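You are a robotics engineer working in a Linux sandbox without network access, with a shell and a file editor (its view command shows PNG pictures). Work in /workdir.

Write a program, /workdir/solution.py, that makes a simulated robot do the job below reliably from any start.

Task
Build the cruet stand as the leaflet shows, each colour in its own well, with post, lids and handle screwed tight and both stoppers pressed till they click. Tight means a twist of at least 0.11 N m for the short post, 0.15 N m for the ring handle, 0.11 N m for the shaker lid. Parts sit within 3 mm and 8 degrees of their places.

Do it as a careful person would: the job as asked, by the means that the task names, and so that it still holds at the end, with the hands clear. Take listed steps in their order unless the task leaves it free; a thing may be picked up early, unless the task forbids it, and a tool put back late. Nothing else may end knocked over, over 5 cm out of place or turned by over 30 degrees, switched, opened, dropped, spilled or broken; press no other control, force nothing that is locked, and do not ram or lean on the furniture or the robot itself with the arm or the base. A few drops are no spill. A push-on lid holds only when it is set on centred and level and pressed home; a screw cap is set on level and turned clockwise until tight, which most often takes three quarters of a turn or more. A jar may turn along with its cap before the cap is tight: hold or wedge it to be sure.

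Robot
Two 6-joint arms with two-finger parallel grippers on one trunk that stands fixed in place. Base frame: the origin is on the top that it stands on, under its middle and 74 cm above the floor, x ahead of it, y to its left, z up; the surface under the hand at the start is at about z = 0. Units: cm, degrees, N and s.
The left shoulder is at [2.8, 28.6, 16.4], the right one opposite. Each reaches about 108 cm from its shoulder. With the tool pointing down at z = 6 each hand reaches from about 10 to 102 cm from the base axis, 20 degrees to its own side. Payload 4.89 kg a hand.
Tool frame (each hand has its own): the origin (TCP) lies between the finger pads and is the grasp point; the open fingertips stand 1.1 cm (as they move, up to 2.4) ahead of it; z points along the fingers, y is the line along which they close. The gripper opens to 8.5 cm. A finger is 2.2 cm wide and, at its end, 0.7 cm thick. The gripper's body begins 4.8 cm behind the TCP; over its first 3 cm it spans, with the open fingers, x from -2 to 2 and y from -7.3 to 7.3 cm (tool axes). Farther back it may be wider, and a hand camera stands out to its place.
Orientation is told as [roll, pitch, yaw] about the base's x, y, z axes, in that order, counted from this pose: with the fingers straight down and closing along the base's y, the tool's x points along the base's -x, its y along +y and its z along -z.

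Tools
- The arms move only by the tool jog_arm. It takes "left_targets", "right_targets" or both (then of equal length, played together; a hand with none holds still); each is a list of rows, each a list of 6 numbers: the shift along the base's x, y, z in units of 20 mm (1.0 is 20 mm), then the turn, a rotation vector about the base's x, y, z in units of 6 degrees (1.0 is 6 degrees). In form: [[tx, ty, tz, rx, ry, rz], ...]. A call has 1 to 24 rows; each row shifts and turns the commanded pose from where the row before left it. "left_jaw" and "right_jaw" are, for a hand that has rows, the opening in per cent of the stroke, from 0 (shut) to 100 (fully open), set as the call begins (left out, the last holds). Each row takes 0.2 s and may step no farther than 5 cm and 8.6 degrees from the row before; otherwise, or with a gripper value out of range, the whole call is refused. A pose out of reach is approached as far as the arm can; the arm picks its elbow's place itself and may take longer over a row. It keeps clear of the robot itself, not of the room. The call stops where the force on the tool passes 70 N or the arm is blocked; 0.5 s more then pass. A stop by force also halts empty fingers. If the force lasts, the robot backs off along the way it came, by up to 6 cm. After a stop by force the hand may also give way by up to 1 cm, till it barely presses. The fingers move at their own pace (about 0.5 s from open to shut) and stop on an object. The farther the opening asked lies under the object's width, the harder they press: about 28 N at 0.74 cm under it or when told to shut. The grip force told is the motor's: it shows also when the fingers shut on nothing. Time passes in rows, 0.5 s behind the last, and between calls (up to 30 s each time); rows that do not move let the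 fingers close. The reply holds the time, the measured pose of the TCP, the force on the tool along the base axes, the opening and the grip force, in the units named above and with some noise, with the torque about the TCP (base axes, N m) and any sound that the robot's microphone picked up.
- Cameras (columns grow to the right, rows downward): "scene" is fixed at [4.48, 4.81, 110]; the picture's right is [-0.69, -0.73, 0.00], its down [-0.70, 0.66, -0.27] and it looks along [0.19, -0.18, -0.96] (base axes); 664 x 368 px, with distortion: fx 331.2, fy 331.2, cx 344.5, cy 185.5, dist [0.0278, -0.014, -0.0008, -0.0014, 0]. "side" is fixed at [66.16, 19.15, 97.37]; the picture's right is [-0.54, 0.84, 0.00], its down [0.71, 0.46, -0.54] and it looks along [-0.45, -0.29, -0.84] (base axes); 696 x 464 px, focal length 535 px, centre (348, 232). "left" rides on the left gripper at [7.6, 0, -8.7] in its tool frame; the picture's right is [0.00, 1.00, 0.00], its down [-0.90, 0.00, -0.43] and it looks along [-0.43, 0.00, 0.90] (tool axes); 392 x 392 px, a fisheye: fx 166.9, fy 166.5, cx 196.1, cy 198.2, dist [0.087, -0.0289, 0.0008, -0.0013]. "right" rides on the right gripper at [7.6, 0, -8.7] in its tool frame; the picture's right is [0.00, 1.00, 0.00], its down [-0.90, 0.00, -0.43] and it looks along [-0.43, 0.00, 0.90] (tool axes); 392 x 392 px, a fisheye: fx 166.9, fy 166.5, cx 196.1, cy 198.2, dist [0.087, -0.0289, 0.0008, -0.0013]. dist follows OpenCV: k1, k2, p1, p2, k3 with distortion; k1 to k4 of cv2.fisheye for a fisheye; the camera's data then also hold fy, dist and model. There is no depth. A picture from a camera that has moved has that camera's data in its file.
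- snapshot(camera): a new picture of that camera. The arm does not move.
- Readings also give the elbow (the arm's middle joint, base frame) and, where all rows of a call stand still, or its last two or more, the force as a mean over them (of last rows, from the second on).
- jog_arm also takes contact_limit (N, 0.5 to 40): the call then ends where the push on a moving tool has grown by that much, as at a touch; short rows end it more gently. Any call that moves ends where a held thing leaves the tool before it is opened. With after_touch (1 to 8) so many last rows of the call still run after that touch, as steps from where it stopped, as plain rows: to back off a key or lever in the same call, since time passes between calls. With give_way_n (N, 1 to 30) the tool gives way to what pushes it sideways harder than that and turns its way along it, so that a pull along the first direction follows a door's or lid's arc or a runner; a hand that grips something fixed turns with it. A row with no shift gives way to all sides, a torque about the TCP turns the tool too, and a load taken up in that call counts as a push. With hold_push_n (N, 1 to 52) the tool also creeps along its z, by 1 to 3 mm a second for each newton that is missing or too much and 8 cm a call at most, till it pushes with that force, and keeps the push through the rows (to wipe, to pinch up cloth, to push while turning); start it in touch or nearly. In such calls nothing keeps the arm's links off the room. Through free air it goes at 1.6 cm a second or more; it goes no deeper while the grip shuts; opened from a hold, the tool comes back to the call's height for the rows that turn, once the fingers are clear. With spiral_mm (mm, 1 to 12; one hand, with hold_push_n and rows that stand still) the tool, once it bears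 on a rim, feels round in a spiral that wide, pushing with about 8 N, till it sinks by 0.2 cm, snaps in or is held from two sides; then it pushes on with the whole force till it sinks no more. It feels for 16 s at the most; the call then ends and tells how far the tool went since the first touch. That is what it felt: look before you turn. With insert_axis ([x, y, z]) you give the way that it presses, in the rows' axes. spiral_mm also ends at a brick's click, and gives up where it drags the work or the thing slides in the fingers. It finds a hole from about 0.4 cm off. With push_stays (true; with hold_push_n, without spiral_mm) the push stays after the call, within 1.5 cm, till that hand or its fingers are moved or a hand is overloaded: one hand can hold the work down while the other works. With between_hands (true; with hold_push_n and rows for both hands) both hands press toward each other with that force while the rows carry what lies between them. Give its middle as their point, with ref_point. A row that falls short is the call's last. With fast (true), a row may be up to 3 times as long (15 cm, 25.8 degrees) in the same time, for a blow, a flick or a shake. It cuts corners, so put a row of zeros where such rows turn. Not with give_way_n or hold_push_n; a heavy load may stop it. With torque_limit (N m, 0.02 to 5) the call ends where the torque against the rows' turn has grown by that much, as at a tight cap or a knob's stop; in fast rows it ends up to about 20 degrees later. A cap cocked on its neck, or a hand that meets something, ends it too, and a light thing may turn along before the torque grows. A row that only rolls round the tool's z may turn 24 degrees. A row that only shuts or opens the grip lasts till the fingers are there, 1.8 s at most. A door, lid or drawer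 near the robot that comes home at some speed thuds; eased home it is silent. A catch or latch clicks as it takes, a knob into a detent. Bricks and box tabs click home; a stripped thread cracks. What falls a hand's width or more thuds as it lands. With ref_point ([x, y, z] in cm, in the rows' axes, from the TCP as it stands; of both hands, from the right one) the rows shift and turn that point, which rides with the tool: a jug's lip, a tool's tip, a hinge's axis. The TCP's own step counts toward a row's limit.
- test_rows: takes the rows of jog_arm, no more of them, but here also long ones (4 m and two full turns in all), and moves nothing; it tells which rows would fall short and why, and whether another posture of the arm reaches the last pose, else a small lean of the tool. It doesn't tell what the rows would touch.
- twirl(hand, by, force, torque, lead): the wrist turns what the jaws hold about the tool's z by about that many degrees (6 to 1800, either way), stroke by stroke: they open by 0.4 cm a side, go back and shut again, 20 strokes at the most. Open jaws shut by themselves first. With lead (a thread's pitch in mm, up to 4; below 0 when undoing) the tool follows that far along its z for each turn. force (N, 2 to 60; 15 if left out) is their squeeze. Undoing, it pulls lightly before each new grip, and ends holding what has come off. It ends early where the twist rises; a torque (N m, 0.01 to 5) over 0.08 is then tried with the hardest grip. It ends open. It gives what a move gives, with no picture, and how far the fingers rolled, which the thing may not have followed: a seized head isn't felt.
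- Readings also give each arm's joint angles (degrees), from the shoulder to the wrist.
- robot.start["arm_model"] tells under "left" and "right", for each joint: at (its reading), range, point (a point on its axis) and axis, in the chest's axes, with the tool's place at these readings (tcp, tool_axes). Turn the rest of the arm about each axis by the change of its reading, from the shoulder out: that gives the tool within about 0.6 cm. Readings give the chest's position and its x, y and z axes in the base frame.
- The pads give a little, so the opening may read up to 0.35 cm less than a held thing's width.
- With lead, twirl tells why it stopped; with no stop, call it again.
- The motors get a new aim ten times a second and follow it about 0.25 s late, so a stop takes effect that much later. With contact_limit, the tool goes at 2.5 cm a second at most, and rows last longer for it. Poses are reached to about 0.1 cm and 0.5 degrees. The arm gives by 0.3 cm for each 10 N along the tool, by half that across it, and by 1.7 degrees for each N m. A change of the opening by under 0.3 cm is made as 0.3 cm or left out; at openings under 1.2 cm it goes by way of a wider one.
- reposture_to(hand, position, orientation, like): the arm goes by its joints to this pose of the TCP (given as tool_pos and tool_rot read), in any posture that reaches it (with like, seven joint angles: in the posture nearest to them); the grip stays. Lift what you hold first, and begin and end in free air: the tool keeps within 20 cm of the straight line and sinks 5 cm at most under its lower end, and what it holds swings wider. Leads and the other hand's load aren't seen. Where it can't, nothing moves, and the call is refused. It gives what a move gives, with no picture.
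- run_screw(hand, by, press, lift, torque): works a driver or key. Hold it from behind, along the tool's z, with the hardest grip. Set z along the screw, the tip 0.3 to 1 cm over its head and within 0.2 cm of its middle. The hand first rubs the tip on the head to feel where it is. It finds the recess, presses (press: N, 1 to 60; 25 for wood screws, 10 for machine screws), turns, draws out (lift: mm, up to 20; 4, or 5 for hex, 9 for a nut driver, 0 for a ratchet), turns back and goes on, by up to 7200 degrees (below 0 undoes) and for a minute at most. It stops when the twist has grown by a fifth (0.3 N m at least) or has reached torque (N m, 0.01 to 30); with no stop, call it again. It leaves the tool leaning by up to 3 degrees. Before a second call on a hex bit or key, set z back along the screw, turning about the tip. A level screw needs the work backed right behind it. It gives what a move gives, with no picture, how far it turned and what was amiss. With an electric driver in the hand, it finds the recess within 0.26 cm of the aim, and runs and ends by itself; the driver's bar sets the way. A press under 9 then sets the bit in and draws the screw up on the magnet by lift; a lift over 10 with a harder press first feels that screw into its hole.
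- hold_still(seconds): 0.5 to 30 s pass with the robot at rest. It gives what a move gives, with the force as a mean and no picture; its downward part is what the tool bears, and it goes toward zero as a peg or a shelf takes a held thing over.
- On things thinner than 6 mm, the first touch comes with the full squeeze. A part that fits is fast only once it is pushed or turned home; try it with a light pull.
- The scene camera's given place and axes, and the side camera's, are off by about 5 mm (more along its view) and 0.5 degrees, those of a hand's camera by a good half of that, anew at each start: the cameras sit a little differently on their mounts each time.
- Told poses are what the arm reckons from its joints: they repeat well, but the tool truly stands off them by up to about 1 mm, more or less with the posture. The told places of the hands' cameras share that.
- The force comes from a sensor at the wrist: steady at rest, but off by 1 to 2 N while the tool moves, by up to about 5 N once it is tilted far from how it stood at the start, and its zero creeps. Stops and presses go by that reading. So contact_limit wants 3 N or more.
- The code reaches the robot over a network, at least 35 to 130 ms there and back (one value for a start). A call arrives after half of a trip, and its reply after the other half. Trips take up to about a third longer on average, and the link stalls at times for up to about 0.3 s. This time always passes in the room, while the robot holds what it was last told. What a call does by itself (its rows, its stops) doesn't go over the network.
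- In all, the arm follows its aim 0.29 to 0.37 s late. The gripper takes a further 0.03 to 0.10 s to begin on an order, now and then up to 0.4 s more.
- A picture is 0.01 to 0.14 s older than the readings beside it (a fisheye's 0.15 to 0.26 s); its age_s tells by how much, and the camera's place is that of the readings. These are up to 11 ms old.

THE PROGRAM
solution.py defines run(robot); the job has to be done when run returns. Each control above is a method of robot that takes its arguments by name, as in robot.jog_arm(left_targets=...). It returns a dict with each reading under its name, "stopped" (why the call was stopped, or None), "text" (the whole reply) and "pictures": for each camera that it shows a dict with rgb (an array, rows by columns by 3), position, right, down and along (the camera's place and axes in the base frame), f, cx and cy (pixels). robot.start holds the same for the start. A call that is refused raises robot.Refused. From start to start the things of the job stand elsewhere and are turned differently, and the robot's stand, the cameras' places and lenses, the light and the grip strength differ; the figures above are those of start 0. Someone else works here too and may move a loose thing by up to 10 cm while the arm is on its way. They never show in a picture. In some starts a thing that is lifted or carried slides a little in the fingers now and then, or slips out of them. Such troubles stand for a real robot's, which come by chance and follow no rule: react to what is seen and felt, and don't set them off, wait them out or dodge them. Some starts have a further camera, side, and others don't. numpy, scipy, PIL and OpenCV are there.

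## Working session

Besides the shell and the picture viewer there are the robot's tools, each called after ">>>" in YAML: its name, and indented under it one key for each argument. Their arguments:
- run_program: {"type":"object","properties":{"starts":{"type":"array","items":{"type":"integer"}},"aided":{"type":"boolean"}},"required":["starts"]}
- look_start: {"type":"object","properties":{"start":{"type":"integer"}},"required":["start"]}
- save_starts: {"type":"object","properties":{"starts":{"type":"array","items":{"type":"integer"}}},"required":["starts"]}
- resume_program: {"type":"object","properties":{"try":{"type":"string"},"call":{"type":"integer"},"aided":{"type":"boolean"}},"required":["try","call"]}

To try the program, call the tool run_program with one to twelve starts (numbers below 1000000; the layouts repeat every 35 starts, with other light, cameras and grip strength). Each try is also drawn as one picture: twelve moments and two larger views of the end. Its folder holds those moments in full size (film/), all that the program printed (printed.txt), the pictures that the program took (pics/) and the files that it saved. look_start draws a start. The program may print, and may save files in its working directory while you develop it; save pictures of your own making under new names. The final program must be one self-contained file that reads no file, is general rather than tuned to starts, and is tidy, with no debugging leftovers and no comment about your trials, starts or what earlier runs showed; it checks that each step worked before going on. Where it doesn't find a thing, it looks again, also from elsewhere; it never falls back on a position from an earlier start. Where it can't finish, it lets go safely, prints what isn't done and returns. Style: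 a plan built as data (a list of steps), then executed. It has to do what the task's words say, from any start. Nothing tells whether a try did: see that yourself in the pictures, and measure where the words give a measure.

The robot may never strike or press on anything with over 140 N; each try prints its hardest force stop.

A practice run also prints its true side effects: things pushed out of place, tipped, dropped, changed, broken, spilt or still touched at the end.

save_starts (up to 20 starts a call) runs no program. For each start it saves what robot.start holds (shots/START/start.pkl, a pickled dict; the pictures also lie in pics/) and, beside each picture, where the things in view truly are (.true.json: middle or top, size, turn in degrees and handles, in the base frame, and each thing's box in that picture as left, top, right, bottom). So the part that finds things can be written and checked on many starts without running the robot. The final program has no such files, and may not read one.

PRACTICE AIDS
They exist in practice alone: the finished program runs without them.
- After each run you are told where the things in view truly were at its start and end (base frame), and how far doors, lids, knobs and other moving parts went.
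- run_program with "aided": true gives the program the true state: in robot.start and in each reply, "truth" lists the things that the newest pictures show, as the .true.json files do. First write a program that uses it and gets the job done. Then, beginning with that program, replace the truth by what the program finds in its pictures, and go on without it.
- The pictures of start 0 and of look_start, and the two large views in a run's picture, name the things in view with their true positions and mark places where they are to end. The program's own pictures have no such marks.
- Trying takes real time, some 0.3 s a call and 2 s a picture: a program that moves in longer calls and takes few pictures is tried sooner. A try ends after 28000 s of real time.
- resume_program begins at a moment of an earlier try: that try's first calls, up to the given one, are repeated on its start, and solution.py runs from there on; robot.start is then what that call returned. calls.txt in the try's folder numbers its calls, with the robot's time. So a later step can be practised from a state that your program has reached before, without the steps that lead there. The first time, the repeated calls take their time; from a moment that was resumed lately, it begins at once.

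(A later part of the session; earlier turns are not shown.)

>>> run_program:
  starts: [210,211,212,213,214,215,216,217,218,219,220,221]
  aided: false

```text
start 210: the program ran to its end; ended at 1729 s after 1015 calls; force stops 0; side effects: none; picture: runs/067_start210/film.png
truly, at the start (base frame, cm): cruet stand foot middle [32.1, -7.8, 1.6], turned -88.0 degrees; guard plate middle [33.3, -38.1, 0.9], turned 91.0 degrees; oil cruet middle [26.3, -52.3, 5.9], turned -41.0 degrees; vinegar cruet middle [18.0, 11.3, 5.9], turned -11.0 degrees; salt shaker middle [43.6, -21.8, 3.5], turned 21.0 degrees; pepper shaker middle [49.0, 5.9, 3.5], turned -46.0 degrees; toothpick cup middle [11.5, -24.4, 3.1], turned -57.0 degrees; short post middle [19.1, -9.9, 0.9], turned -156.0 degrees; ring handle middle [34.3, 7.9, 0.6], turned 60.0 degrees; shaker lid middle [42.2, -6.1, 0.9], turned 79.0 degrees; shaker lid middle [42.7, 1.4, 0.9], turned -152.0 degrees; cruet stopper middle [47.8, -6.2, 1.3], turned -176.0 degrees; cruet stopper middle [18.7, 2.6, 1.3], turned 33.0 degrees; leaflet middle [64.4, -3.1, 13.3], turned -87.0 degrees; parts block middle [43.0, 18.5, 1.2], turned -90.0 degrees
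truly, at the end (base frame, cm): cruet stand foot middle [32.0, -7.5, 1.6], turned -89.0 degrees; guard plate middle [31.9, -7.5, 5.5], turned -90.0 degrees; oil cruet middle [34.0, -2.2, 7.1], turned -11.0 degrees; vinegar cruet middle [34.3, -12.7, 7.1], turned 5.0 degrees; salt shaker middle [28.3, -4.3, 4.7], turned -152.0 degrees; pepper shaker middle [28.4, -10.7, 4.7], turned 149.0 degrees; toothpick cup middle [36.0, -7.4, 4.3], turned -73.0 degrees; short post middle [32.0, -7.5, 4.7], turned 92.0 degrees; ring handle middle [32.0, -7.5, 13.7], turned 9.0 degrees; shaker lid middle [28.4, -10.7, 8.1], turned -160.0 degrees; shaker lid middle [28.3, -4.3, 8.1], turned -57.0 degrees; cruet stopper middle [34.3, -12.7, 13.4], turned -172.0 degrees; cruet stopper middle [34.0, -2.2, 13.4], turned 42.0 degrees
The cruet stand is built.

start 211: the program ran to its end; ended at 1902 s after 1134 calls; force stops 0; side effects: none; picture: runs/067_start211/film.png
truly, at the start (base frame, cm): cruet stand foot middle [38.4, 2.7, 1.6], turned 112.0 degrees; guard plate middle [49.1, -25.8, 0.9], turned -97.0 degrees; oil cruet middle [19.4, -20.9, 2.5], turned -62.0 degrees; vinegar cruet middle [39.4, 37.3, 5.9], turned 160.0 degrees; salt shaker middle [46.0, -39.7, 3.5], turned -66.0 degrees; pepper shaker middle [28.2, 23.0, 3.5], turned 134.0 degrees; toothpick cup middle [36.5, -19.3, 3.1], turned -113.0 degrees; short post middle [20.3, -16.9, 0.9], turned 102.0 degrees; ring handle middle [14.1, 16.7, 0.6], turned 8.0 degrees; shaker lid middle [19.5, -40.3, 0.9], turned -77.0 degrees; shaker lid middle [47.1, 35.7, 0.9], turned -179.0 degrees; cruet stopper middle [21.6, 32.2, 1.3], turned -135.0 degrees; cruet stopper middle [25.0, 2.0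, 1.3], turned -180.0 degrees; parts block middle [48.0, 23.5, 1.2], turned -90.0 degrees; leaflet middle [68.9, -0.5, 13.3], turned -90.0 degrees
truly, at the end (base frame, cm): cruet stand foot middle [38.4, 2.8, 1.6], turned 110.0 degrees; guard plate middle [38.4, 2.8, 5.5], turned 111.0 degrees; oil cruet middle [38.2, -2.9, 7.1], turned -50.0 degrees; vinegar cruet middle [34.4, 7.0, 7.1], turned 60.0 degrees; salt shaker middle [42.9, 1.1, 4.7], turned 171.0 degrees; pepper shaker middle [40.7, 7.1, 4.7], turned -23.0 degrees; toothpick cup middle [34.5, 1.4, 4.3], turned -137.0 degrees; short post middle [38.4, 2.8, 4.7], turned 172.0 degrees; ring handle middle [38.4, 2.8, 13.7], turned 28.0 degrees; shaker lid middle [40.7, 7.1, 8.1], turned 21.0 degrees; shaker lid middle [42.9, 1.1, 8.1], turned 133.0 degrees; cruet stopper middle [34.4, 7.0, 13.4], turned -177.0 degrees; cruet stopper middle [38.2, -2.9, 13.4], turned 85.0 degrees
screw the post onto the foot: no longer in its place: post
press a stopper into the vinegar cruet: no longer in its place: stopper 1
The cruet stand is built.

start 212: the program ran to its end; ended at 1685 s after 1011 calls; force stops 0; side effects: none; picture: runs/067_start212/film.png
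truly, at the start (base frame, cm): cruet stand foot middle [22.8, -5.0, 1.6], turned 121.0 degrees; guard plate middle [47.9, -14.5, 0.9], turned -98.0 degrees; oil cruet middle [22.4, -30.4, 5.9], turned 117.0 degrees; vinegar cruet middle [37.3, 22.7, 5.9], turned 136.0 degrees; salt shaker middle [36.0, -27.8, 3.5], turned -171.0 degrees; pepper shaker middle [28.8, 21.3, 3.5], turned 154.0 degrees; toothpick cup middle [26.2, -37.1, 3.1], turned 20.0 degrees; short post middle [36.0, -16.7, 0.9], turned 7.0 degrees; ring handle middle [51.4, 6.1, 0.6], turned 173.0 degrees; shaker lid middle [44.9, -35.6, 0.9], turned -69.0 degrees; shaker lid middle [11.3, 27.0, 0.9], turned -179.0 degrees; cruet stopper middle [44.7, 3.4, 1.3], turned -105.0 degrees; cruet stopper middle [51.7, 10.8, 1.3], turned -3.0 degrees; leaflet middle [70.8, -0.7, 13.3], turned -92.0 degrees; parts block middle [48.0, 23.5, 1.2], turned -90.0 degrees
truly, at the end (base frame, cm): cruet stand foot middle [23.0, -4.8, 1.6], turned 120.0 degrees; guard plate middle [23.0, -4.7, 5.5], turned 120.0 degrees; oil cruet middle [23.7, -10.4, 7.1], turned 57.0 degrees; vinegar cruet middle [18.3, -1.3, 7.1], turned 75.0 degrees; salt shaker middle [27.8, -5.7, 4.7], turned 119.0 degrees; pepper shaker middle [24.5, -0.1, 4.7], turned -68.0 degrees; toothpick cup middle [19.5, -6.9, 4.3], turned 172.0 degrees; short post middle [23.0, -4.8, 4.7], turned -77.0 degrees; ring handle middle [23.0, -4.8, 13.7], turned 112.0 degrees; shaker lid middle [24.5, -0.1, 8.1], turned 69.0 degrees; shaker lid middle [27.8, -5.7, 8.1], turned 20.0 degrees; cruet stopper middle [18.3, -1.3, 13.4], turned -22.0 degrees; cruet stopper middle [23.7, -10.4, 13.4], turned -6.0 degrees
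screw the post onto the foot: no longer in its place: post
The cruet stand is built.

start 213: the program ran to its end; ended at 1596 s after 1000 calls; force stops 0; side effects: none; picture: runs/067_start213/film.png
truly, at the start (base frame, cm): cruet stand foot middle [45.6, 1.7, 1.6], turned -36.0 degrees; guard plate middle [42.7, -20.0, 0.9], turned -30.0 degrees; oil cruet middle [35.0, -38.1, 5.9], turned -54.0 degrees; vinegar cruet middle [20.5, 17.1, 5.9], turned -158.0 degrees; salt shaker middle [17.5, -7.3, 3.5], turned 135.0 degrees; pepper shaker middle [21.1, -0.4, 3.5], turned 10.0 degrees; toothpick cup middle [17.9, -31.0, 3.1], turned 174.0 degrees; short post middle [54.0, 17.9, 0.9], turned 92.0 degrees; ring handle middle [44.1, 40.1, 0.6], turned 122.0 degrees; shaker lid middle [47.2, -43.5, 0.9], turned -172.0 degrees; shaker lid middle [24.1, 8.3, 0.9], turned -68.0 degrees; cruet stopper middle [30.9, 30.4, 1.3], turned -116.0 degrees; cruet stopper middle [35.5, 42.2, 1.3], turned -11.0 degrees; leaflet middle [68.8, 7.1, 13.3], turned -90.0 degrees; parts block middle [48.0, 23.5, 1.2], turned -90.0 degrees
truly, at the end (base frame, cm): cruet stand foot middle [45.6, 2.1, 1.6], turned -38.0 degrees; guard plate middle [45.7, 2.1, 5.5], turned -39.0 degrees; oil cruet middle [42.8, 7.1, 7.1], turned -61.0 degrees; vinegar cruet middle [51.1, 0.6, 7.1], turned -103.0 degrees; salt shaker middle [41.0, 1.3, 4.7], turned 72.0 degrees; pepper shaker middle [46.0, -2.6, 4.7], turned 2.0 degrees; toothpick cup middle [48.2, 5.4, 4.3], turned -102.0 degrees; ring handle middle [45.6, 2.1, 13.7], turned 106.0 degrees; shaker lid middle [46.0, -2.7, 8.1], turned -57.0 degrees; shaker lid middle [41.0, 1.3, 8.1], turned 34.0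 degrees; cruet stopper middle [42.8, 7.1, 13.4], turned -143.0 degrees; cruet stopper middle [51.1, 0.6, 13.4], turned 3.0 degrees
The cruet stand is built.

start 214: the program ran to its end; ended at 1660 s after 1008 calls; force stops 0; side effects: none; picture: runs/067_start214/film.png
truly, at the start (base frame, cm): cruet stand foot middle [35.0, -5.5, 1.6], turned -90.0 degrees; guard plate middle [48.0, -34.0, 0.9], turned -114.0 degrees; oil cruet middle [17.3, -47.1, 5.9], turned 102.0 degrees; vinegar cruet middle [23.1, 32.5, 5.9], turned 20.0 degrees; salt shaker middle [41.5, -18.7, 3.5], turned -111.0 degrees; pepper shaker middle [46.8, 33.9, 3.5], turned 100.0 degrees; toothpick cup middle [27.0, -52.0, 3.1], turned 9.0 degrees; short post middle [28.8, 5.7, 0.9], turned -170.0 degrees; ring handle middle [49.8, -7.1, 0.6], turned -40.0 degrees; shaker lid middle [31.5, -21.1, 0.9], turned -77.0 degrees; shaker lid middle [36.1, 14.2, 0.9], turned -58.0 degrees; cruet stopper middle [18.1, 13.4, 1.3], turned -51.0 degrees; cruet stopper middle [45.0, 2.3, 1.3], turned 148.0 degrees; leaflet middle [69.0, -4.9, 13.3], turned -89.0 degrees; parts block middle [48.0, 18.5, 1.2], turned -90.0 degrees
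truly, at the end (base frame, cm): cruet stand foot middle [35.3, -5.4, 1.6], turned -91.0 degrees; guard plate middle [35.3, -5.4, 5.5], turned -91.0 degrees; oil cruet middle [37.7, -0.2, 7.1], turned -154.0 degrees; vinegar cruet middle [37.4, -10.6, 7.1], turned 88.0 degrees; salt shaker middle [31.8, -2.1, 4.7], turned 70.0 degrees; pepper shaker middle [31.7, -8.5, 4.7], turned -82.0 degrees; toothpick cup middle [39.4, -5.4, 4.3], turned -20.0 degrees; short post middle [35.3, -5.4, 4.7], turned 86.0 degrees; ring handle middle [35.3, -5.4, 13.7], turned 21.0 degrees; shaker lid middle [31.7, -8.5, 8.1], turned 130.0 degrees; shaker lid middle [31.8, -2.1, 8.1], turned -3.0 degrees; cruet stopper middle [37.4, -10.6, 13.4], turned -120.0 degrees; cruet stopper middle [37.7, -0.2, 13.4], turned -98.0 degrees
The cruet stand is built.

start 215: the program ran to its end; ended at 1820 s after 1080 calls; force stops 0; side effects: none; picture: runs/067_start215/film.png
truly, at the start (base frame, cm): cruet stand foot middle [35.6, -1.6, 1.6], turned -46.0 degrees; guard plate middle [49.1, -26.0, 0.9], turned -84.0 degrees; oil cruet middle [32.5, -24.9, 5.9], turned -25.0 degrees; vinegar cruet middle [26.9, 34.5, 5.9], turned 5.0 degrees; salt shaker middle [45.2, -44.3, 3.5], turned -94.0 degrees; pepper shaker middle [14.6, 11.7, 3.5], turned 4.0 degrees; toothpick cup middle [9.2, -24.9, 3.1], turned 126.0 degrees; short post middle [22.1, -22.0, 0.9], turned 69.0 degrees; ring handle middle [63.9, 34.6, 0.6], turned -40.0 degrees; shaker lid middle [24.3, -32.6, 0.9], turned -69.0 degrees; shaker lid middle [36.5, 25.1, 0.9], turned 107.0 degrees; cruet stopper middle [54.8, 33.0, 1.3], turned 142.0 degrees; cruet stopper middle [53.9, 10.4, 1.3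], turned -167.0 degrees; parts block middle [48.0, 23.5, 1.2], turned -90.0 degrees; leaflet middle [69.5, -8.0, 13.3], turned -87.0 degrees
truly, at the end (base frame, cm): cruet stand foot middle [35.7, -1.4, 1.6], turned -47.0 degrees; guard plate middle [35.7, -1.3, 5.5], turned -47.0 degrees; oil cruet middle [33.7, 4.1, 7.1], turned 3.0 degrees; vinegar cruet middle [40.9, -3.8, 7.1], turned -57.0 degrees; salt shaker middle [30.9, -1.5, 4.7], turned -124.0 degrees; pepper shaker middle [35.3, -6.2, 4.7], turned -118.0 degrees; toothpick cup middle [38.7, 1.5, 4.3], turned 125.0 degrees; short post middle [35.7, -1.4, 4.7], turned 130.0 degrees; ring handle middle [35.7, -1.4, 13.7], turned 92.0 degrees; shaker lid middle [35.3, -6.2, 8.1], turned 108.0 degrees; shaker lid middle [30.9, -1.5, 8.1], turned 174.0 degrees; cruet stopper middle [33.7, 4.1, 13.4], turned -17.0 degrees; cruet stopper middle [40.9, -3.8, 13.4], turned -148.0 degrees
screw a lid onto the salt shaker: no longer in its place: lid 2
The cruet stand is built.

start 216: the program ran to its end; ended at 2169 s after 1276 calls; force stops 0; side effects: none; picture: runs/067_start216/film.png
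truly, at the start (base frame, cm): cruet stand foot middle [21.6, 8.3, 1.6], turned -78.0 degrees; guard plate middle [35.9, -19.1, 0.9], turned 153.0 degrees; oil cruet middle [-5.0, -19.5, 2.5], turned 43.0 degrees; vinegar cruet middle [36.5, 21.0, 5.9], turned -19.0 degrees; salt shaker middle [-4.3, -10.0, 3.5], turned 137.0 degrees; pepper shaker middle [35.3, 28.8, 3.5], turned 128.0 degrees; toothpick cup middle [16.5, -11.4, 3.1], turned -10.0 degrees; short post middle [36.1, 12.7, 0.9], turned 48.0 degrees; ring handle middle [3.3, 21.4, 0.6], turned 105.0 degrees; shaker lid middle [19.4, -40.8, 0.9], turned -136.0 degrees; shaker lid middle [6.1, 11.9, 0.9], turned -34.0 degrees; cruet stopper middle [36.5, 4.2, 1.3], turned 12.0 degrees; cruet stopper middle [29.4, 47.3, 1.2], turned -22.0 degrees; leaflet middle [54.4, 14.0, 13.3], turned -90.0 degrees; parts block middle [25.4, 41.4, 1.2], turned -82.0 degrees
truly, at the end (base frame, cm): cruet stand foot middle [21.7, 8.4, 1.6], turned -80.0 degrees; guard plate middle [21.7, 8.4, 5.5], turned -81.0 degrees; oil cruet middle [22.9, 13.9, 7.1], turned 107.0 degrees; vinegar cruet middle [24.9, 3.6, 7.1], turned -9.0 degrees; salt shaker middle [17.7, 10.9, 4.7], turned 74.0 degrees; pepper shaker middle [18.8, 4.7, 4.7], turned 4.0 degrees; toothpick cup middle [25.7, 9.2, 4.3], turned 41.0 degrees; short post middle [21.7, 8.4, 4.7], turned -16.0 degrees; ring handle middle [21.7, 8.4, 13.7], turned 30.0 degrees; shaker lid middle [18.8, 4.7, 8.1], turned -23.0 degrees; shaker lid middle [17.7, 10.9, 8.1], turned 177.0 degrees; cruet stopper middle [24.9, 3.6, 13.4], turned 66.0 degrees; cruet stopper middle [22.9, 13.9, 13.4], turned 16.0 degrees
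screw the post onto the foot: the post has slipped out of the fingers
screw the post onto the foot: no longer in its place: post
stand the oil cruet in its well: the oil has slipped out of the fingers
screw the ring handle onto the post: the handle has slipped out of the fingers
The cruet stand is built.

start 217: the program ran to its end; ended at 1663 s after 959 calls; force stops 0; side effects: none; picture: runs/067_start217/film.png
truly, at the start (base frame, cm): cruet stand foot middle [32.5, 2.0, 1.6], turned 95.0 degrees; guard plate middle [40.4, -19.9, 0.9], turned -7.0 degrees; oil cruet middle [35.5, -33.0, 5.9], turned -93.0 degrees; vinegar cruet middle [29.5, 41.2, 5.9], turned 25.0 degrees; salt shaker middle [46.4, -5.0, 3.5], turned 133.0 degrees; pepper shaker middle [55.0, 39.8, 3.5], turned -125.0 degrees; toothpick cup middle [14.2, -14.2, 3.1], turned 4.0 degrees; short post middle [35.8, 18.6, 0.9], turned -31.0 degrees; ring handle middle [27.6, 22.4, 0.6], turned 139.0 degrees; shaker lid middle [17.1, -21.0, 0.9], turned 48.0 degrees; shaker lid middle [17.7, 0.5, 0.9], turned -151.0 degrees; cruet stopper middle [14.0, 21.9, 1.3], turned 46.0 degrees; cruet stopper middle [32.7, 33.5, 1.3], turned -71.0 degrees; leaflet middle [65.2, 0.9, 13.3], turned -92.0 degrees; parts block middle [43.0, 28.5, 1.2], turned -90.0 degrees
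truly, at the end (base frame, cm): cruet stand foot middle [32.8, 2.0, 1.6], turned 94.0 degrees; guard plate middle [32.8, 2.0, 5.5], turned 93.0 degrees; oil cruet middle [30.9, -3.5, 7.1], turned -61.0 degrees; vinegar cruet middle [30.3, 7.1, 7.1], turned 44.0 degrees; salt shaker middle [36.7, -1.0, 4.7], turned 29.0 degrees; pepper shaker middle [36.2, 5.4, 4.7], turned 29.0 degrees; toothpick cup middle [28.7, 1.7, 4.3], turned 53.0 degrees; short post middle [32.8, 2.0, 4.7], turned 126.0 degrees; ring handle middle [32.8, 2.0, 13.7], turned 25.0 degrees; shaker lid middle [36.2, 5.4, 8.1], turned -112.0 degrees; shaker lid middle [36.7, -1.0, 8.1], turned 62.0 degrees; cruet stopper middle [30.3, 7.1, 13.4], turned -63.0 degrees; cruet stopper middle [30.9, -3.5, 13.4], turned -118.0 degrees
press a stopper into the vinegar cruet: no longer in its place: stopper 1
press a stopper into the oil cruet: no way to carry the stopper 2
press a stopper into the oil cruet: no way to carry the stopper 2
press a stopper into the oil cruet: the right arm finds no way out
The cruet stand is built.

start 218: the program ran to its end; ended at 1781 s after 1128 calls; force stops 0; side effects: none; picture: runs/067_start218/film.png
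truly, at the start (base frame, cm): cruet stand foot middle [37.0, -0.5, 1.6], turned -84.0 degrees; guard plate middle [58.7, -27.0, 0.9], turned 3.0 degrees; oil cruet middle [22.8, -21.4, 5.9], turned -99.0 degrees; vinegar cruet middle [13.6, 25.1, 5.9], turned -166.0 degrees; salt shaker middle [22.1, -5.8, 3.5], turned -112.0 degrees; pepper shaker middle [19.5, 16.3, 3.5], turned -54.0 degrees; toothpick cup middle [53.5, -1.8, 3.1], turned 17.0 degrees; short post middle [24.4, 29.1, 0.9], turned 33.0 degrees; ring handle middle [34.4, 16.7, 0.6], turned 116.0 degrees; shaker lid middle [18.3, -35.7, 0.9], turned -68.0 degrees; shaker lid middle [36.4, 26.4, 0.9], turned 54.0 degrees; cruet stopper middle [57.3, 32.8, 1.3], turned 53.0 degrees; cruet stopper middle [41.1, 33.4, 1.3], turned 100.0 degrees; parts block middle [48.0, 23.5, 1.2], turned -90.0 degrees; leaflet middle [68.7, 6.1, 13.3], turned -90.0 degrees
truly, at the end (base frame, cm): cruet stand foot middle [36.9, -0.3, 1.6], turned -86.0 degrees; guard plate middle [36.9, -0.3, 5.5], turned -86.0 degrees; oil cruet middle [38.7, 5.2, 7.1], turned -94.0 degrees; vinegar cruet middle [39.5, -5.3, 7.1], turned 72.0 degrees; salt shaker middle [33.1, 2.7, 4.7], turned 134.0 degrees; pepper shaker middle [33.6, -3.7, 4.7], turned 172.0 degrees; toothpick cup middle [41.0, 0.1, 4.3], turned -23.0 degrees; short post middle [36.9, -0.3, 4.7], turned 158.0 degrees; ring handle middle [36.9, -0.3, 13.7], turned 24.0 degrees; shaker lid middle [33.6, -3.7, 8.1], turned 89.0 degrees; shaker lid middle [33.1, 2.7, 8.1], turned -168.0 degrees; cruet stopper middle [39.5, -5.3, 13.4], turned 46.0 degrees; cruet stopper middle [38.7, 5.2, 13.4], turned 142.0 degrees
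screw the post onto the foot: the post has slipped out of the fingers
The cruet stand is built.

start 219: the program ran to its end; ended at 1704 s after 1041 calls; force stops 0; side effects: none; picture: runs/067_start219/film.png
truly, at the start (base frame, cm): cruet stand foot middle [28.5, 11.0, 1.6], turned -96.0 degrees; guard plate middle [40.3, -25.2, 0.9], turned -79.0 degrees; oil cruet middle [44.7, 9.7, 5.9], turned -121.0 degrees; vinegar cruet middle [27.4, 30.7, 5.9], turned 77.0 degrees; salt shaker middle [27.9, -7.1, 3.5], turned 138.0 degrees; pepper shaker middle [52.6, 32.6, 3.5], turned 89.0 degrees; toothpick cup middle [16.5, -10.5, 3.1], turned 150.0 degrees; short post middle [41.1, 20.0, 0.9], turned 63.0 degrees; ring handle middle [31.2, 52.1, 0.6], turned 98.0 degrees; shaker lid middle [10.8, -28.2, 0.9], turned 100.0 degrees; shaker lid middle [24.3, 41.3, 0.9], turned 19.0 degrees; cruet stopper middle [37.3, 31.0, 1.3], turned 35.0 degrees; cruet stopper middle [35.5, 48.4, 1.3], turned -159.0 degrees; leaflet middle [66.1, 2.2, 13.3], turned -92.0 degrees; parts block middle [43.0, 38.5, 1.2], turned -90.0 degrees
truly, at the end (base frame, cm): cruet stand foot middle [28.4, 11.1, 1.6], turned -98.0 degrees; guard plate middle [28.4, 11.1, 5.5], turned -99.0 degrees; oil cruet middle [31.3, 16.0, 7.1], turned -174.0 degrees; vinegar cruet middle [29.8, 5.5, 7.1], turned 114.0 degrees; salt shaker middle [25.3, 14.7, 4.7], turned -30.0 degrees; pepper shaker middle [24.4, 8.5, 4.7], turned -102.0 degrees; toothpick cup middle [32.5, 10.6, 4.3], turned -143.0 degrees; short post middle [28.4, 11.1, 4.7], turned -114.0 degrees; ring handle middle [28.4, 11.1, 13.7], turned 116.0 degrees; shaker lid middle [24.4, 8.5, 8.1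], turned -124.0 degrees; shaker lid middle [25.3, 14.7, 8.1], turned 64.0 degrees; cruet stopper middle [29.8, 5.5, 13.4], turned 52.0 degrees; cruet stopper middle [31.3, 16.0, 13.4], turned 3.0 degrees
screw the post onto the foot: no longer in its place: post
The cruet stand is built.

start 220: the program ran to its end; ended at 1695 s after 998 calls; force stops 0; side effects: none; picture: runs/067_start220/film.png
truly, at the start (base frame, cm): cruet stand foot middle [37.4, 12.7, 1.6], turned 157.0 degrees; guard plate middle [58.1, -18.3, 0.9], turned -92.0 degrees; oil cruet middle [22.3, -30.8, 2.5], turned -97.0 degrees; vinegar cruet middle [26.2, 36.2, 5.9], turned -162.0 degrees; salt shaker middle [40.4, -16.5, 3.5], turned 95.0 degrees; pepper shaker middle [21.8, 4.0, 3.5], turned -159.0 degrees; toothpick cup middle [45.8, -20.5, 3.1], turned 73.0 degrees; short post middle [35.4, 31.4, 0.9], turned 150.0 degrees; ring handle middle [55.1, 35.0, 0.6], turned -171.0 degrees; shaker lid middle [20.9, -7.6, 0.9], turned -7.0 degrees; shaker lid middle [41.7, 30.6, 0.9], turned 96.0 degrees; cruet stopper middle [21.8, 28.5, 1.3], turned 2.0 degrees; cruet stopper middle [20.6, 16.2, 1.3], turned 176.0 degrees; parts block middle [48.0, 33.5, 1.2], turned -90.0 degrees; leaflet middle [70.8, 13.5, 13.3], turned -89.0 degrees
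truly, at the end (base frame, cm): cruet stand foot middle [37.5, 13.1, 1.6], turned 155.0 degrees; guard plate middle [37.5, 13.2, 5.5], turned 154.0 degrees; oil cruet middle [41.3, 8.9, 7.1], turned -105.0 degrees; vinegar cruet middle [31.8, 13.4, 7.1], turned -37.0 degrees; salt shaker middle [42.0, 15.0, 4.7], turned -54.0 degrees; pepper shaker middle [36.2, 17.7, 4.7], turned 106.0 degrees; toothpick cup middle [35.7, 9.4, 4.3], turned 64.0 degrees; short post middle [37.5, 13.1, 4.7], turned 62.0 degrees; ring handle middle [37.5, 13.1, 13.7], turned 118.0 degrees; shaker lid middle [42.0, 15.0, 8.1], turned -164.0 degrees; shaker lid middle [36.2, 17.7, 8.1], turned 151.0 degrees; cruet stopper middle [41.3, 8.9, 13.4], turned 17.0 degrees; cruet stopper middle [31.8, 13.4, 13.4], turned -110.0 degrees
The cruet stand is built.

start 221: the program did not end by itself; ended at 1377 s after 842 calls; force stops 0; side effects: none; picture: runs/067_start221/film.png
truly, at the start (base frame, cm): cruet stand foot middle [27.9, 1.8, 1.6], turned 91.0 degrees; guard plate middle [33.8, -23.3, 0.9], turned 86.0 degrees; oil cruet middle [45.4, 4.1, 5.9], turned -22.0 degrees; vinegar cruet middle [28.9, 31.3, 5.9], turned 107.0 degrees; salt shaker middle [39.5, -9.8, 3.5], turned 126.0 degrees; pepper shaker middle [18.8, 33.5, 3.5], turned -20.0 degrees; toothpick cup middle [11.4, -12.3, 3.1], turned -107.0 degrees; short post middle [39.4, 1.6, 0.9], turned -57.0 degrees; ring handle middle [45.5, 21.3, 0.6], turned 9.0 degrees; shaker lid middle [20.7, -41.7, 0.9], turned 31.0 degrees; shaker lid middle [16.7, 9.7, 0.9], turned 74.0 degrees; cruet stopper middle [32.0, 16.5, 1.3], turned 152.0 degrees; cruet stopper middle [45.0, 13.0, 1.3],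 turned 171.0 degrees; leaflet middle [60.8, -1.1, 13.3], turned -90.0 degrees; parts block middle [40.2, 25.3, 1.2], turned -80.0 degrees
truly, at the end (base frame, cm): cruet stand foot middle [27.7, 2.2, 1.6], turned 90.0 degrees; guard plate middle [27.8, 2.2, 5.5], turned 91.0 degrees; oil cruet middle [25.6, -3.0, 7.1], turned -37.0 degrees; vinegar cruet middle [25.5, 7.5, 7.1], turned 124.0 degrees; salt shaker middle [31.4, -0.9, 4.7], turned -66.0 degrees; pepper shaker middle [31.4, 5.5, 4.7], turned 169.0 degrees; toothpick cup middle [23.6, 2.1, 4.3], turned -77.0 degrees; short post middle [27.7, 2.2, 4.7], turned 33.0 degrees; ring handle middle [45.5, 21.3, 0.6], turned 9.0 degrees; shaker lid middle [31.4, 5.5, 8.1], turned -173.0 degrees; shaker lid middle [31.4, -0.9, 8.1], turned -178.0 degrees; cruet stopper middle [32.0, 16.5, 1.3], turned 152.0 degrees; cruet stopper middle [45.0, 13.0, 1.3], turned 171.0 degrees; parts block middle [40.2, 25.3, 1.2], turned -80.0 degrees; leaflet middle [60.8, -1.1, 13.3], turned -90.0 degrees
screw the post onto the foot: no longer in its place: post
screw a lid onto the salt shaker: no room round the lid 2
```

```bash
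cd /workdir && ls -la runs/067_start221 runs/067_start221/film && tail -15 runs/067_start221/calls.txt && cat runs/067_start221/printed.txt && ls -la --time-style=full-iso runs/067_start221/pics | tail -8; for s in 210 211 216 219 220 221; do echo $s; ls -la --time-style=full-iso runs/067_start$s/pics | sed -n '4p;$p'; done; free -m; ps aux --sort=-%cpu | head -5; df -h /workdir /tmp
```

```text
runs/067_start221:
total 1524
drwxr-xr-x   4 agent agent    4096 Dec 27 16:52 .
drwxr-xr-x 154 agent agent    4096 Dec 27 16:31 ..
-rw-r--r--   1 agent agent   17109 Jan  1  1970 calls.txt
drwxr-xr-x   2 agent agent    4096 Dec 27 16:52 film
-rw-r--r--   1 agent agent 1408351 Jan  1  1970 film.png
drwxr-xr-x   2 agent agent    4096 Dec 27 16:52 pics
-rw-r--r--   1 agent agent     117 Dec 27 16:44 printed.txt
-rw-r--r--   1 agent agent  108168 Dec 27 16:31 solution.py

runs/067_start221/film:
total 3044
drwxr-xr-x 2 agent agent   4096 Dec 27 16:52 .
drwxr-xr-x 4 agent agent   4096 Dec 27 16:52 ..
-rw-r--r-- 1 agent agent 280159 Jan  1  1970 00_0s.png
-rw-r--r-- 1 agent agent 258909 Jan  1  1970 01_36s.png
-rw-r--r-- 1 agent agent 261837 Jan  1  1970 02_104s.png
-rw-r--r-- 1 agent agent 258480 Jan  1  1970 03_154s.png
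-rw-r--r-- 1 agent agent 254643 Jan  1  1970 04_225s.png
-rw-r--r-- 1 agent agent 258753 Jan  1  1970 05_316s.png
-rw-r--r-- 1 agent agent 253935 Jan  1  1970 06_493s.png
-rw-r--r-- 1 agent agent 245345 Jan  1  1970 07_678s.png
-rw-r--r-- 1 agent agent 246203 Jan  1  1970 08_838s.png
-rw-r--r-- 1 agent agent 246552 Jan  1  1970 09_981s.png
-rw-r--r-- 1 agent agent 246931 Jan  1  1970 10_1206s.png
-rw-r--r-- 1 agent agent 269774 Jan  1  1970 11_1377s.png
828 1353.7 s jog_arm
829 1356.9 s jog_arm
830 1357.9 s jog_arm
831 1359.2 s jog_arm
832 1361.7 s jog_arm
833 1363.1 s jog_arm
834 1364.5 s jog_arm
835 1366.3 s test_rows
836 1368.9 s jog_arm
837 1370.1 s jog_arm
838 1370.3 s snapshot
839 1371.3 s test_rows
840 1375.9 s jog_arm
841 1377.1 s jog_arm
842 1377.2 s snapshot
screw the post onto the foot: no longer in its place: post
screw a lid onto the salt shaker: no room round the lid 2
-rw-r--r-- 1 agent agent    272 1970-01-01 00:00:00.000000000 +0000 869_right.json
-rw-r--r-- 1 agent agent 213529 1970-01-01 00:00:00.000000000 +0000 869_right.png
-rw-r--r-- 1 agent agent    269 1970-01-01 00:00:00.000000000 +0000 881_right.json
-rw-r--r-- 1 agent agent 208076 1970-01-01 00:00:00.000000000 +0000 881_right.png
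-rw-r--r-- 1 agent agent    267 1970-01-01 00:00:00.000000000 +0000 897_right.json
-rw-r--r-- 1 agent agent 209945 1970-01-01 00:00:00.000000000 +0000 897_right.png
-rw-r--r-- 1 agent agent    271 1970-01-01 00:00:00.000000000 +0000 901_right.json
-rw-r--r-- 1 agent agent 207843 1970-01-01 00:00:00.000000000 +0000 901_right.png
210
-rw-r--r-- 1 agent agent    265 1970-01-01 00:00:00.000000000 +0000 000_left.json
-rw-r--r-- 1 agent agent 180917 1970-01-01 00:00:00.000000000 +0000 986_right.png
211
-rw-r--r-- 1 agent agent    264 1970-01-01 00:00:00.000000000 +0000 000_left.json
-rw-r--r-- 1 agent agent 203057 1970-01-01 00:00:00.000000000 +0000 995_right.png
216
-rw-r--r-- 1 agent agent    267 1970-01-01 00:00:00.000000000 +0000 000_left.json
-rw-r--r-- 1 agent agent 238402 1970-01-01 00:00:00.000000000 +0000 989_right.png
219
-rw-r--r-- 1 agent agent    267 1970-01-01 00:00:00.000000000 +0000 000_left.json
-rw-r--r-- 1 agent agent 181914 1970-01-01 00:00:00.000000000 +0000 983_left.png
220
-rw-r--r-- 1 agent agent    267 1970-01-01 00:00:00.000000000 +0000 000_left.json
-rw-r--r-- 1 agent agent 181878 1970-01-01 00:00:00.000000000 +0000 990_right.png
221
-rw-r--r-- 1 agent agent    267 1970-01-01 00:00:00.000000000 +0000 000_left.json
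-rw-r--r-- 1 agent agent 207843 1970-01-01 00:00:00.000000000 +0000 901_right.png
               total        used        free      shared  buff/cache   available
Mem:            3984         363        3576          13         284        3621
Swap:              0           0           0
USER       PID %CPU %MEM    VSZ   RSS TTY      STAT START   TIME COMMAND
root         1  0.7  0.3  67560 14440 ?        S<Ll 04:57   5:11 /process_api --firecracker-init --addr 0.0.0.0:2024 --max-ws-buffer-size 32768 --block-local-connections --log-vsock-port 5002 --control-vsock-port 5001 --listen-vsock-port 2024 --tcp-readiness-only --auth-required
root     12068  0.5  0.0      0     0 ?        I    16:52   0:04 [kdamond.0]
root     11918  0.1  0.0      0     0 ?        I    16:47   0:01 [kworker/0:0-cgroup_pidlist_destroy]
Filesystem      Size  Used Avail Use% Mounted on
/dev/vda        252G  8.1G   74G  10% /
/dev/vda        252G  8.1G   74G  10% /
```

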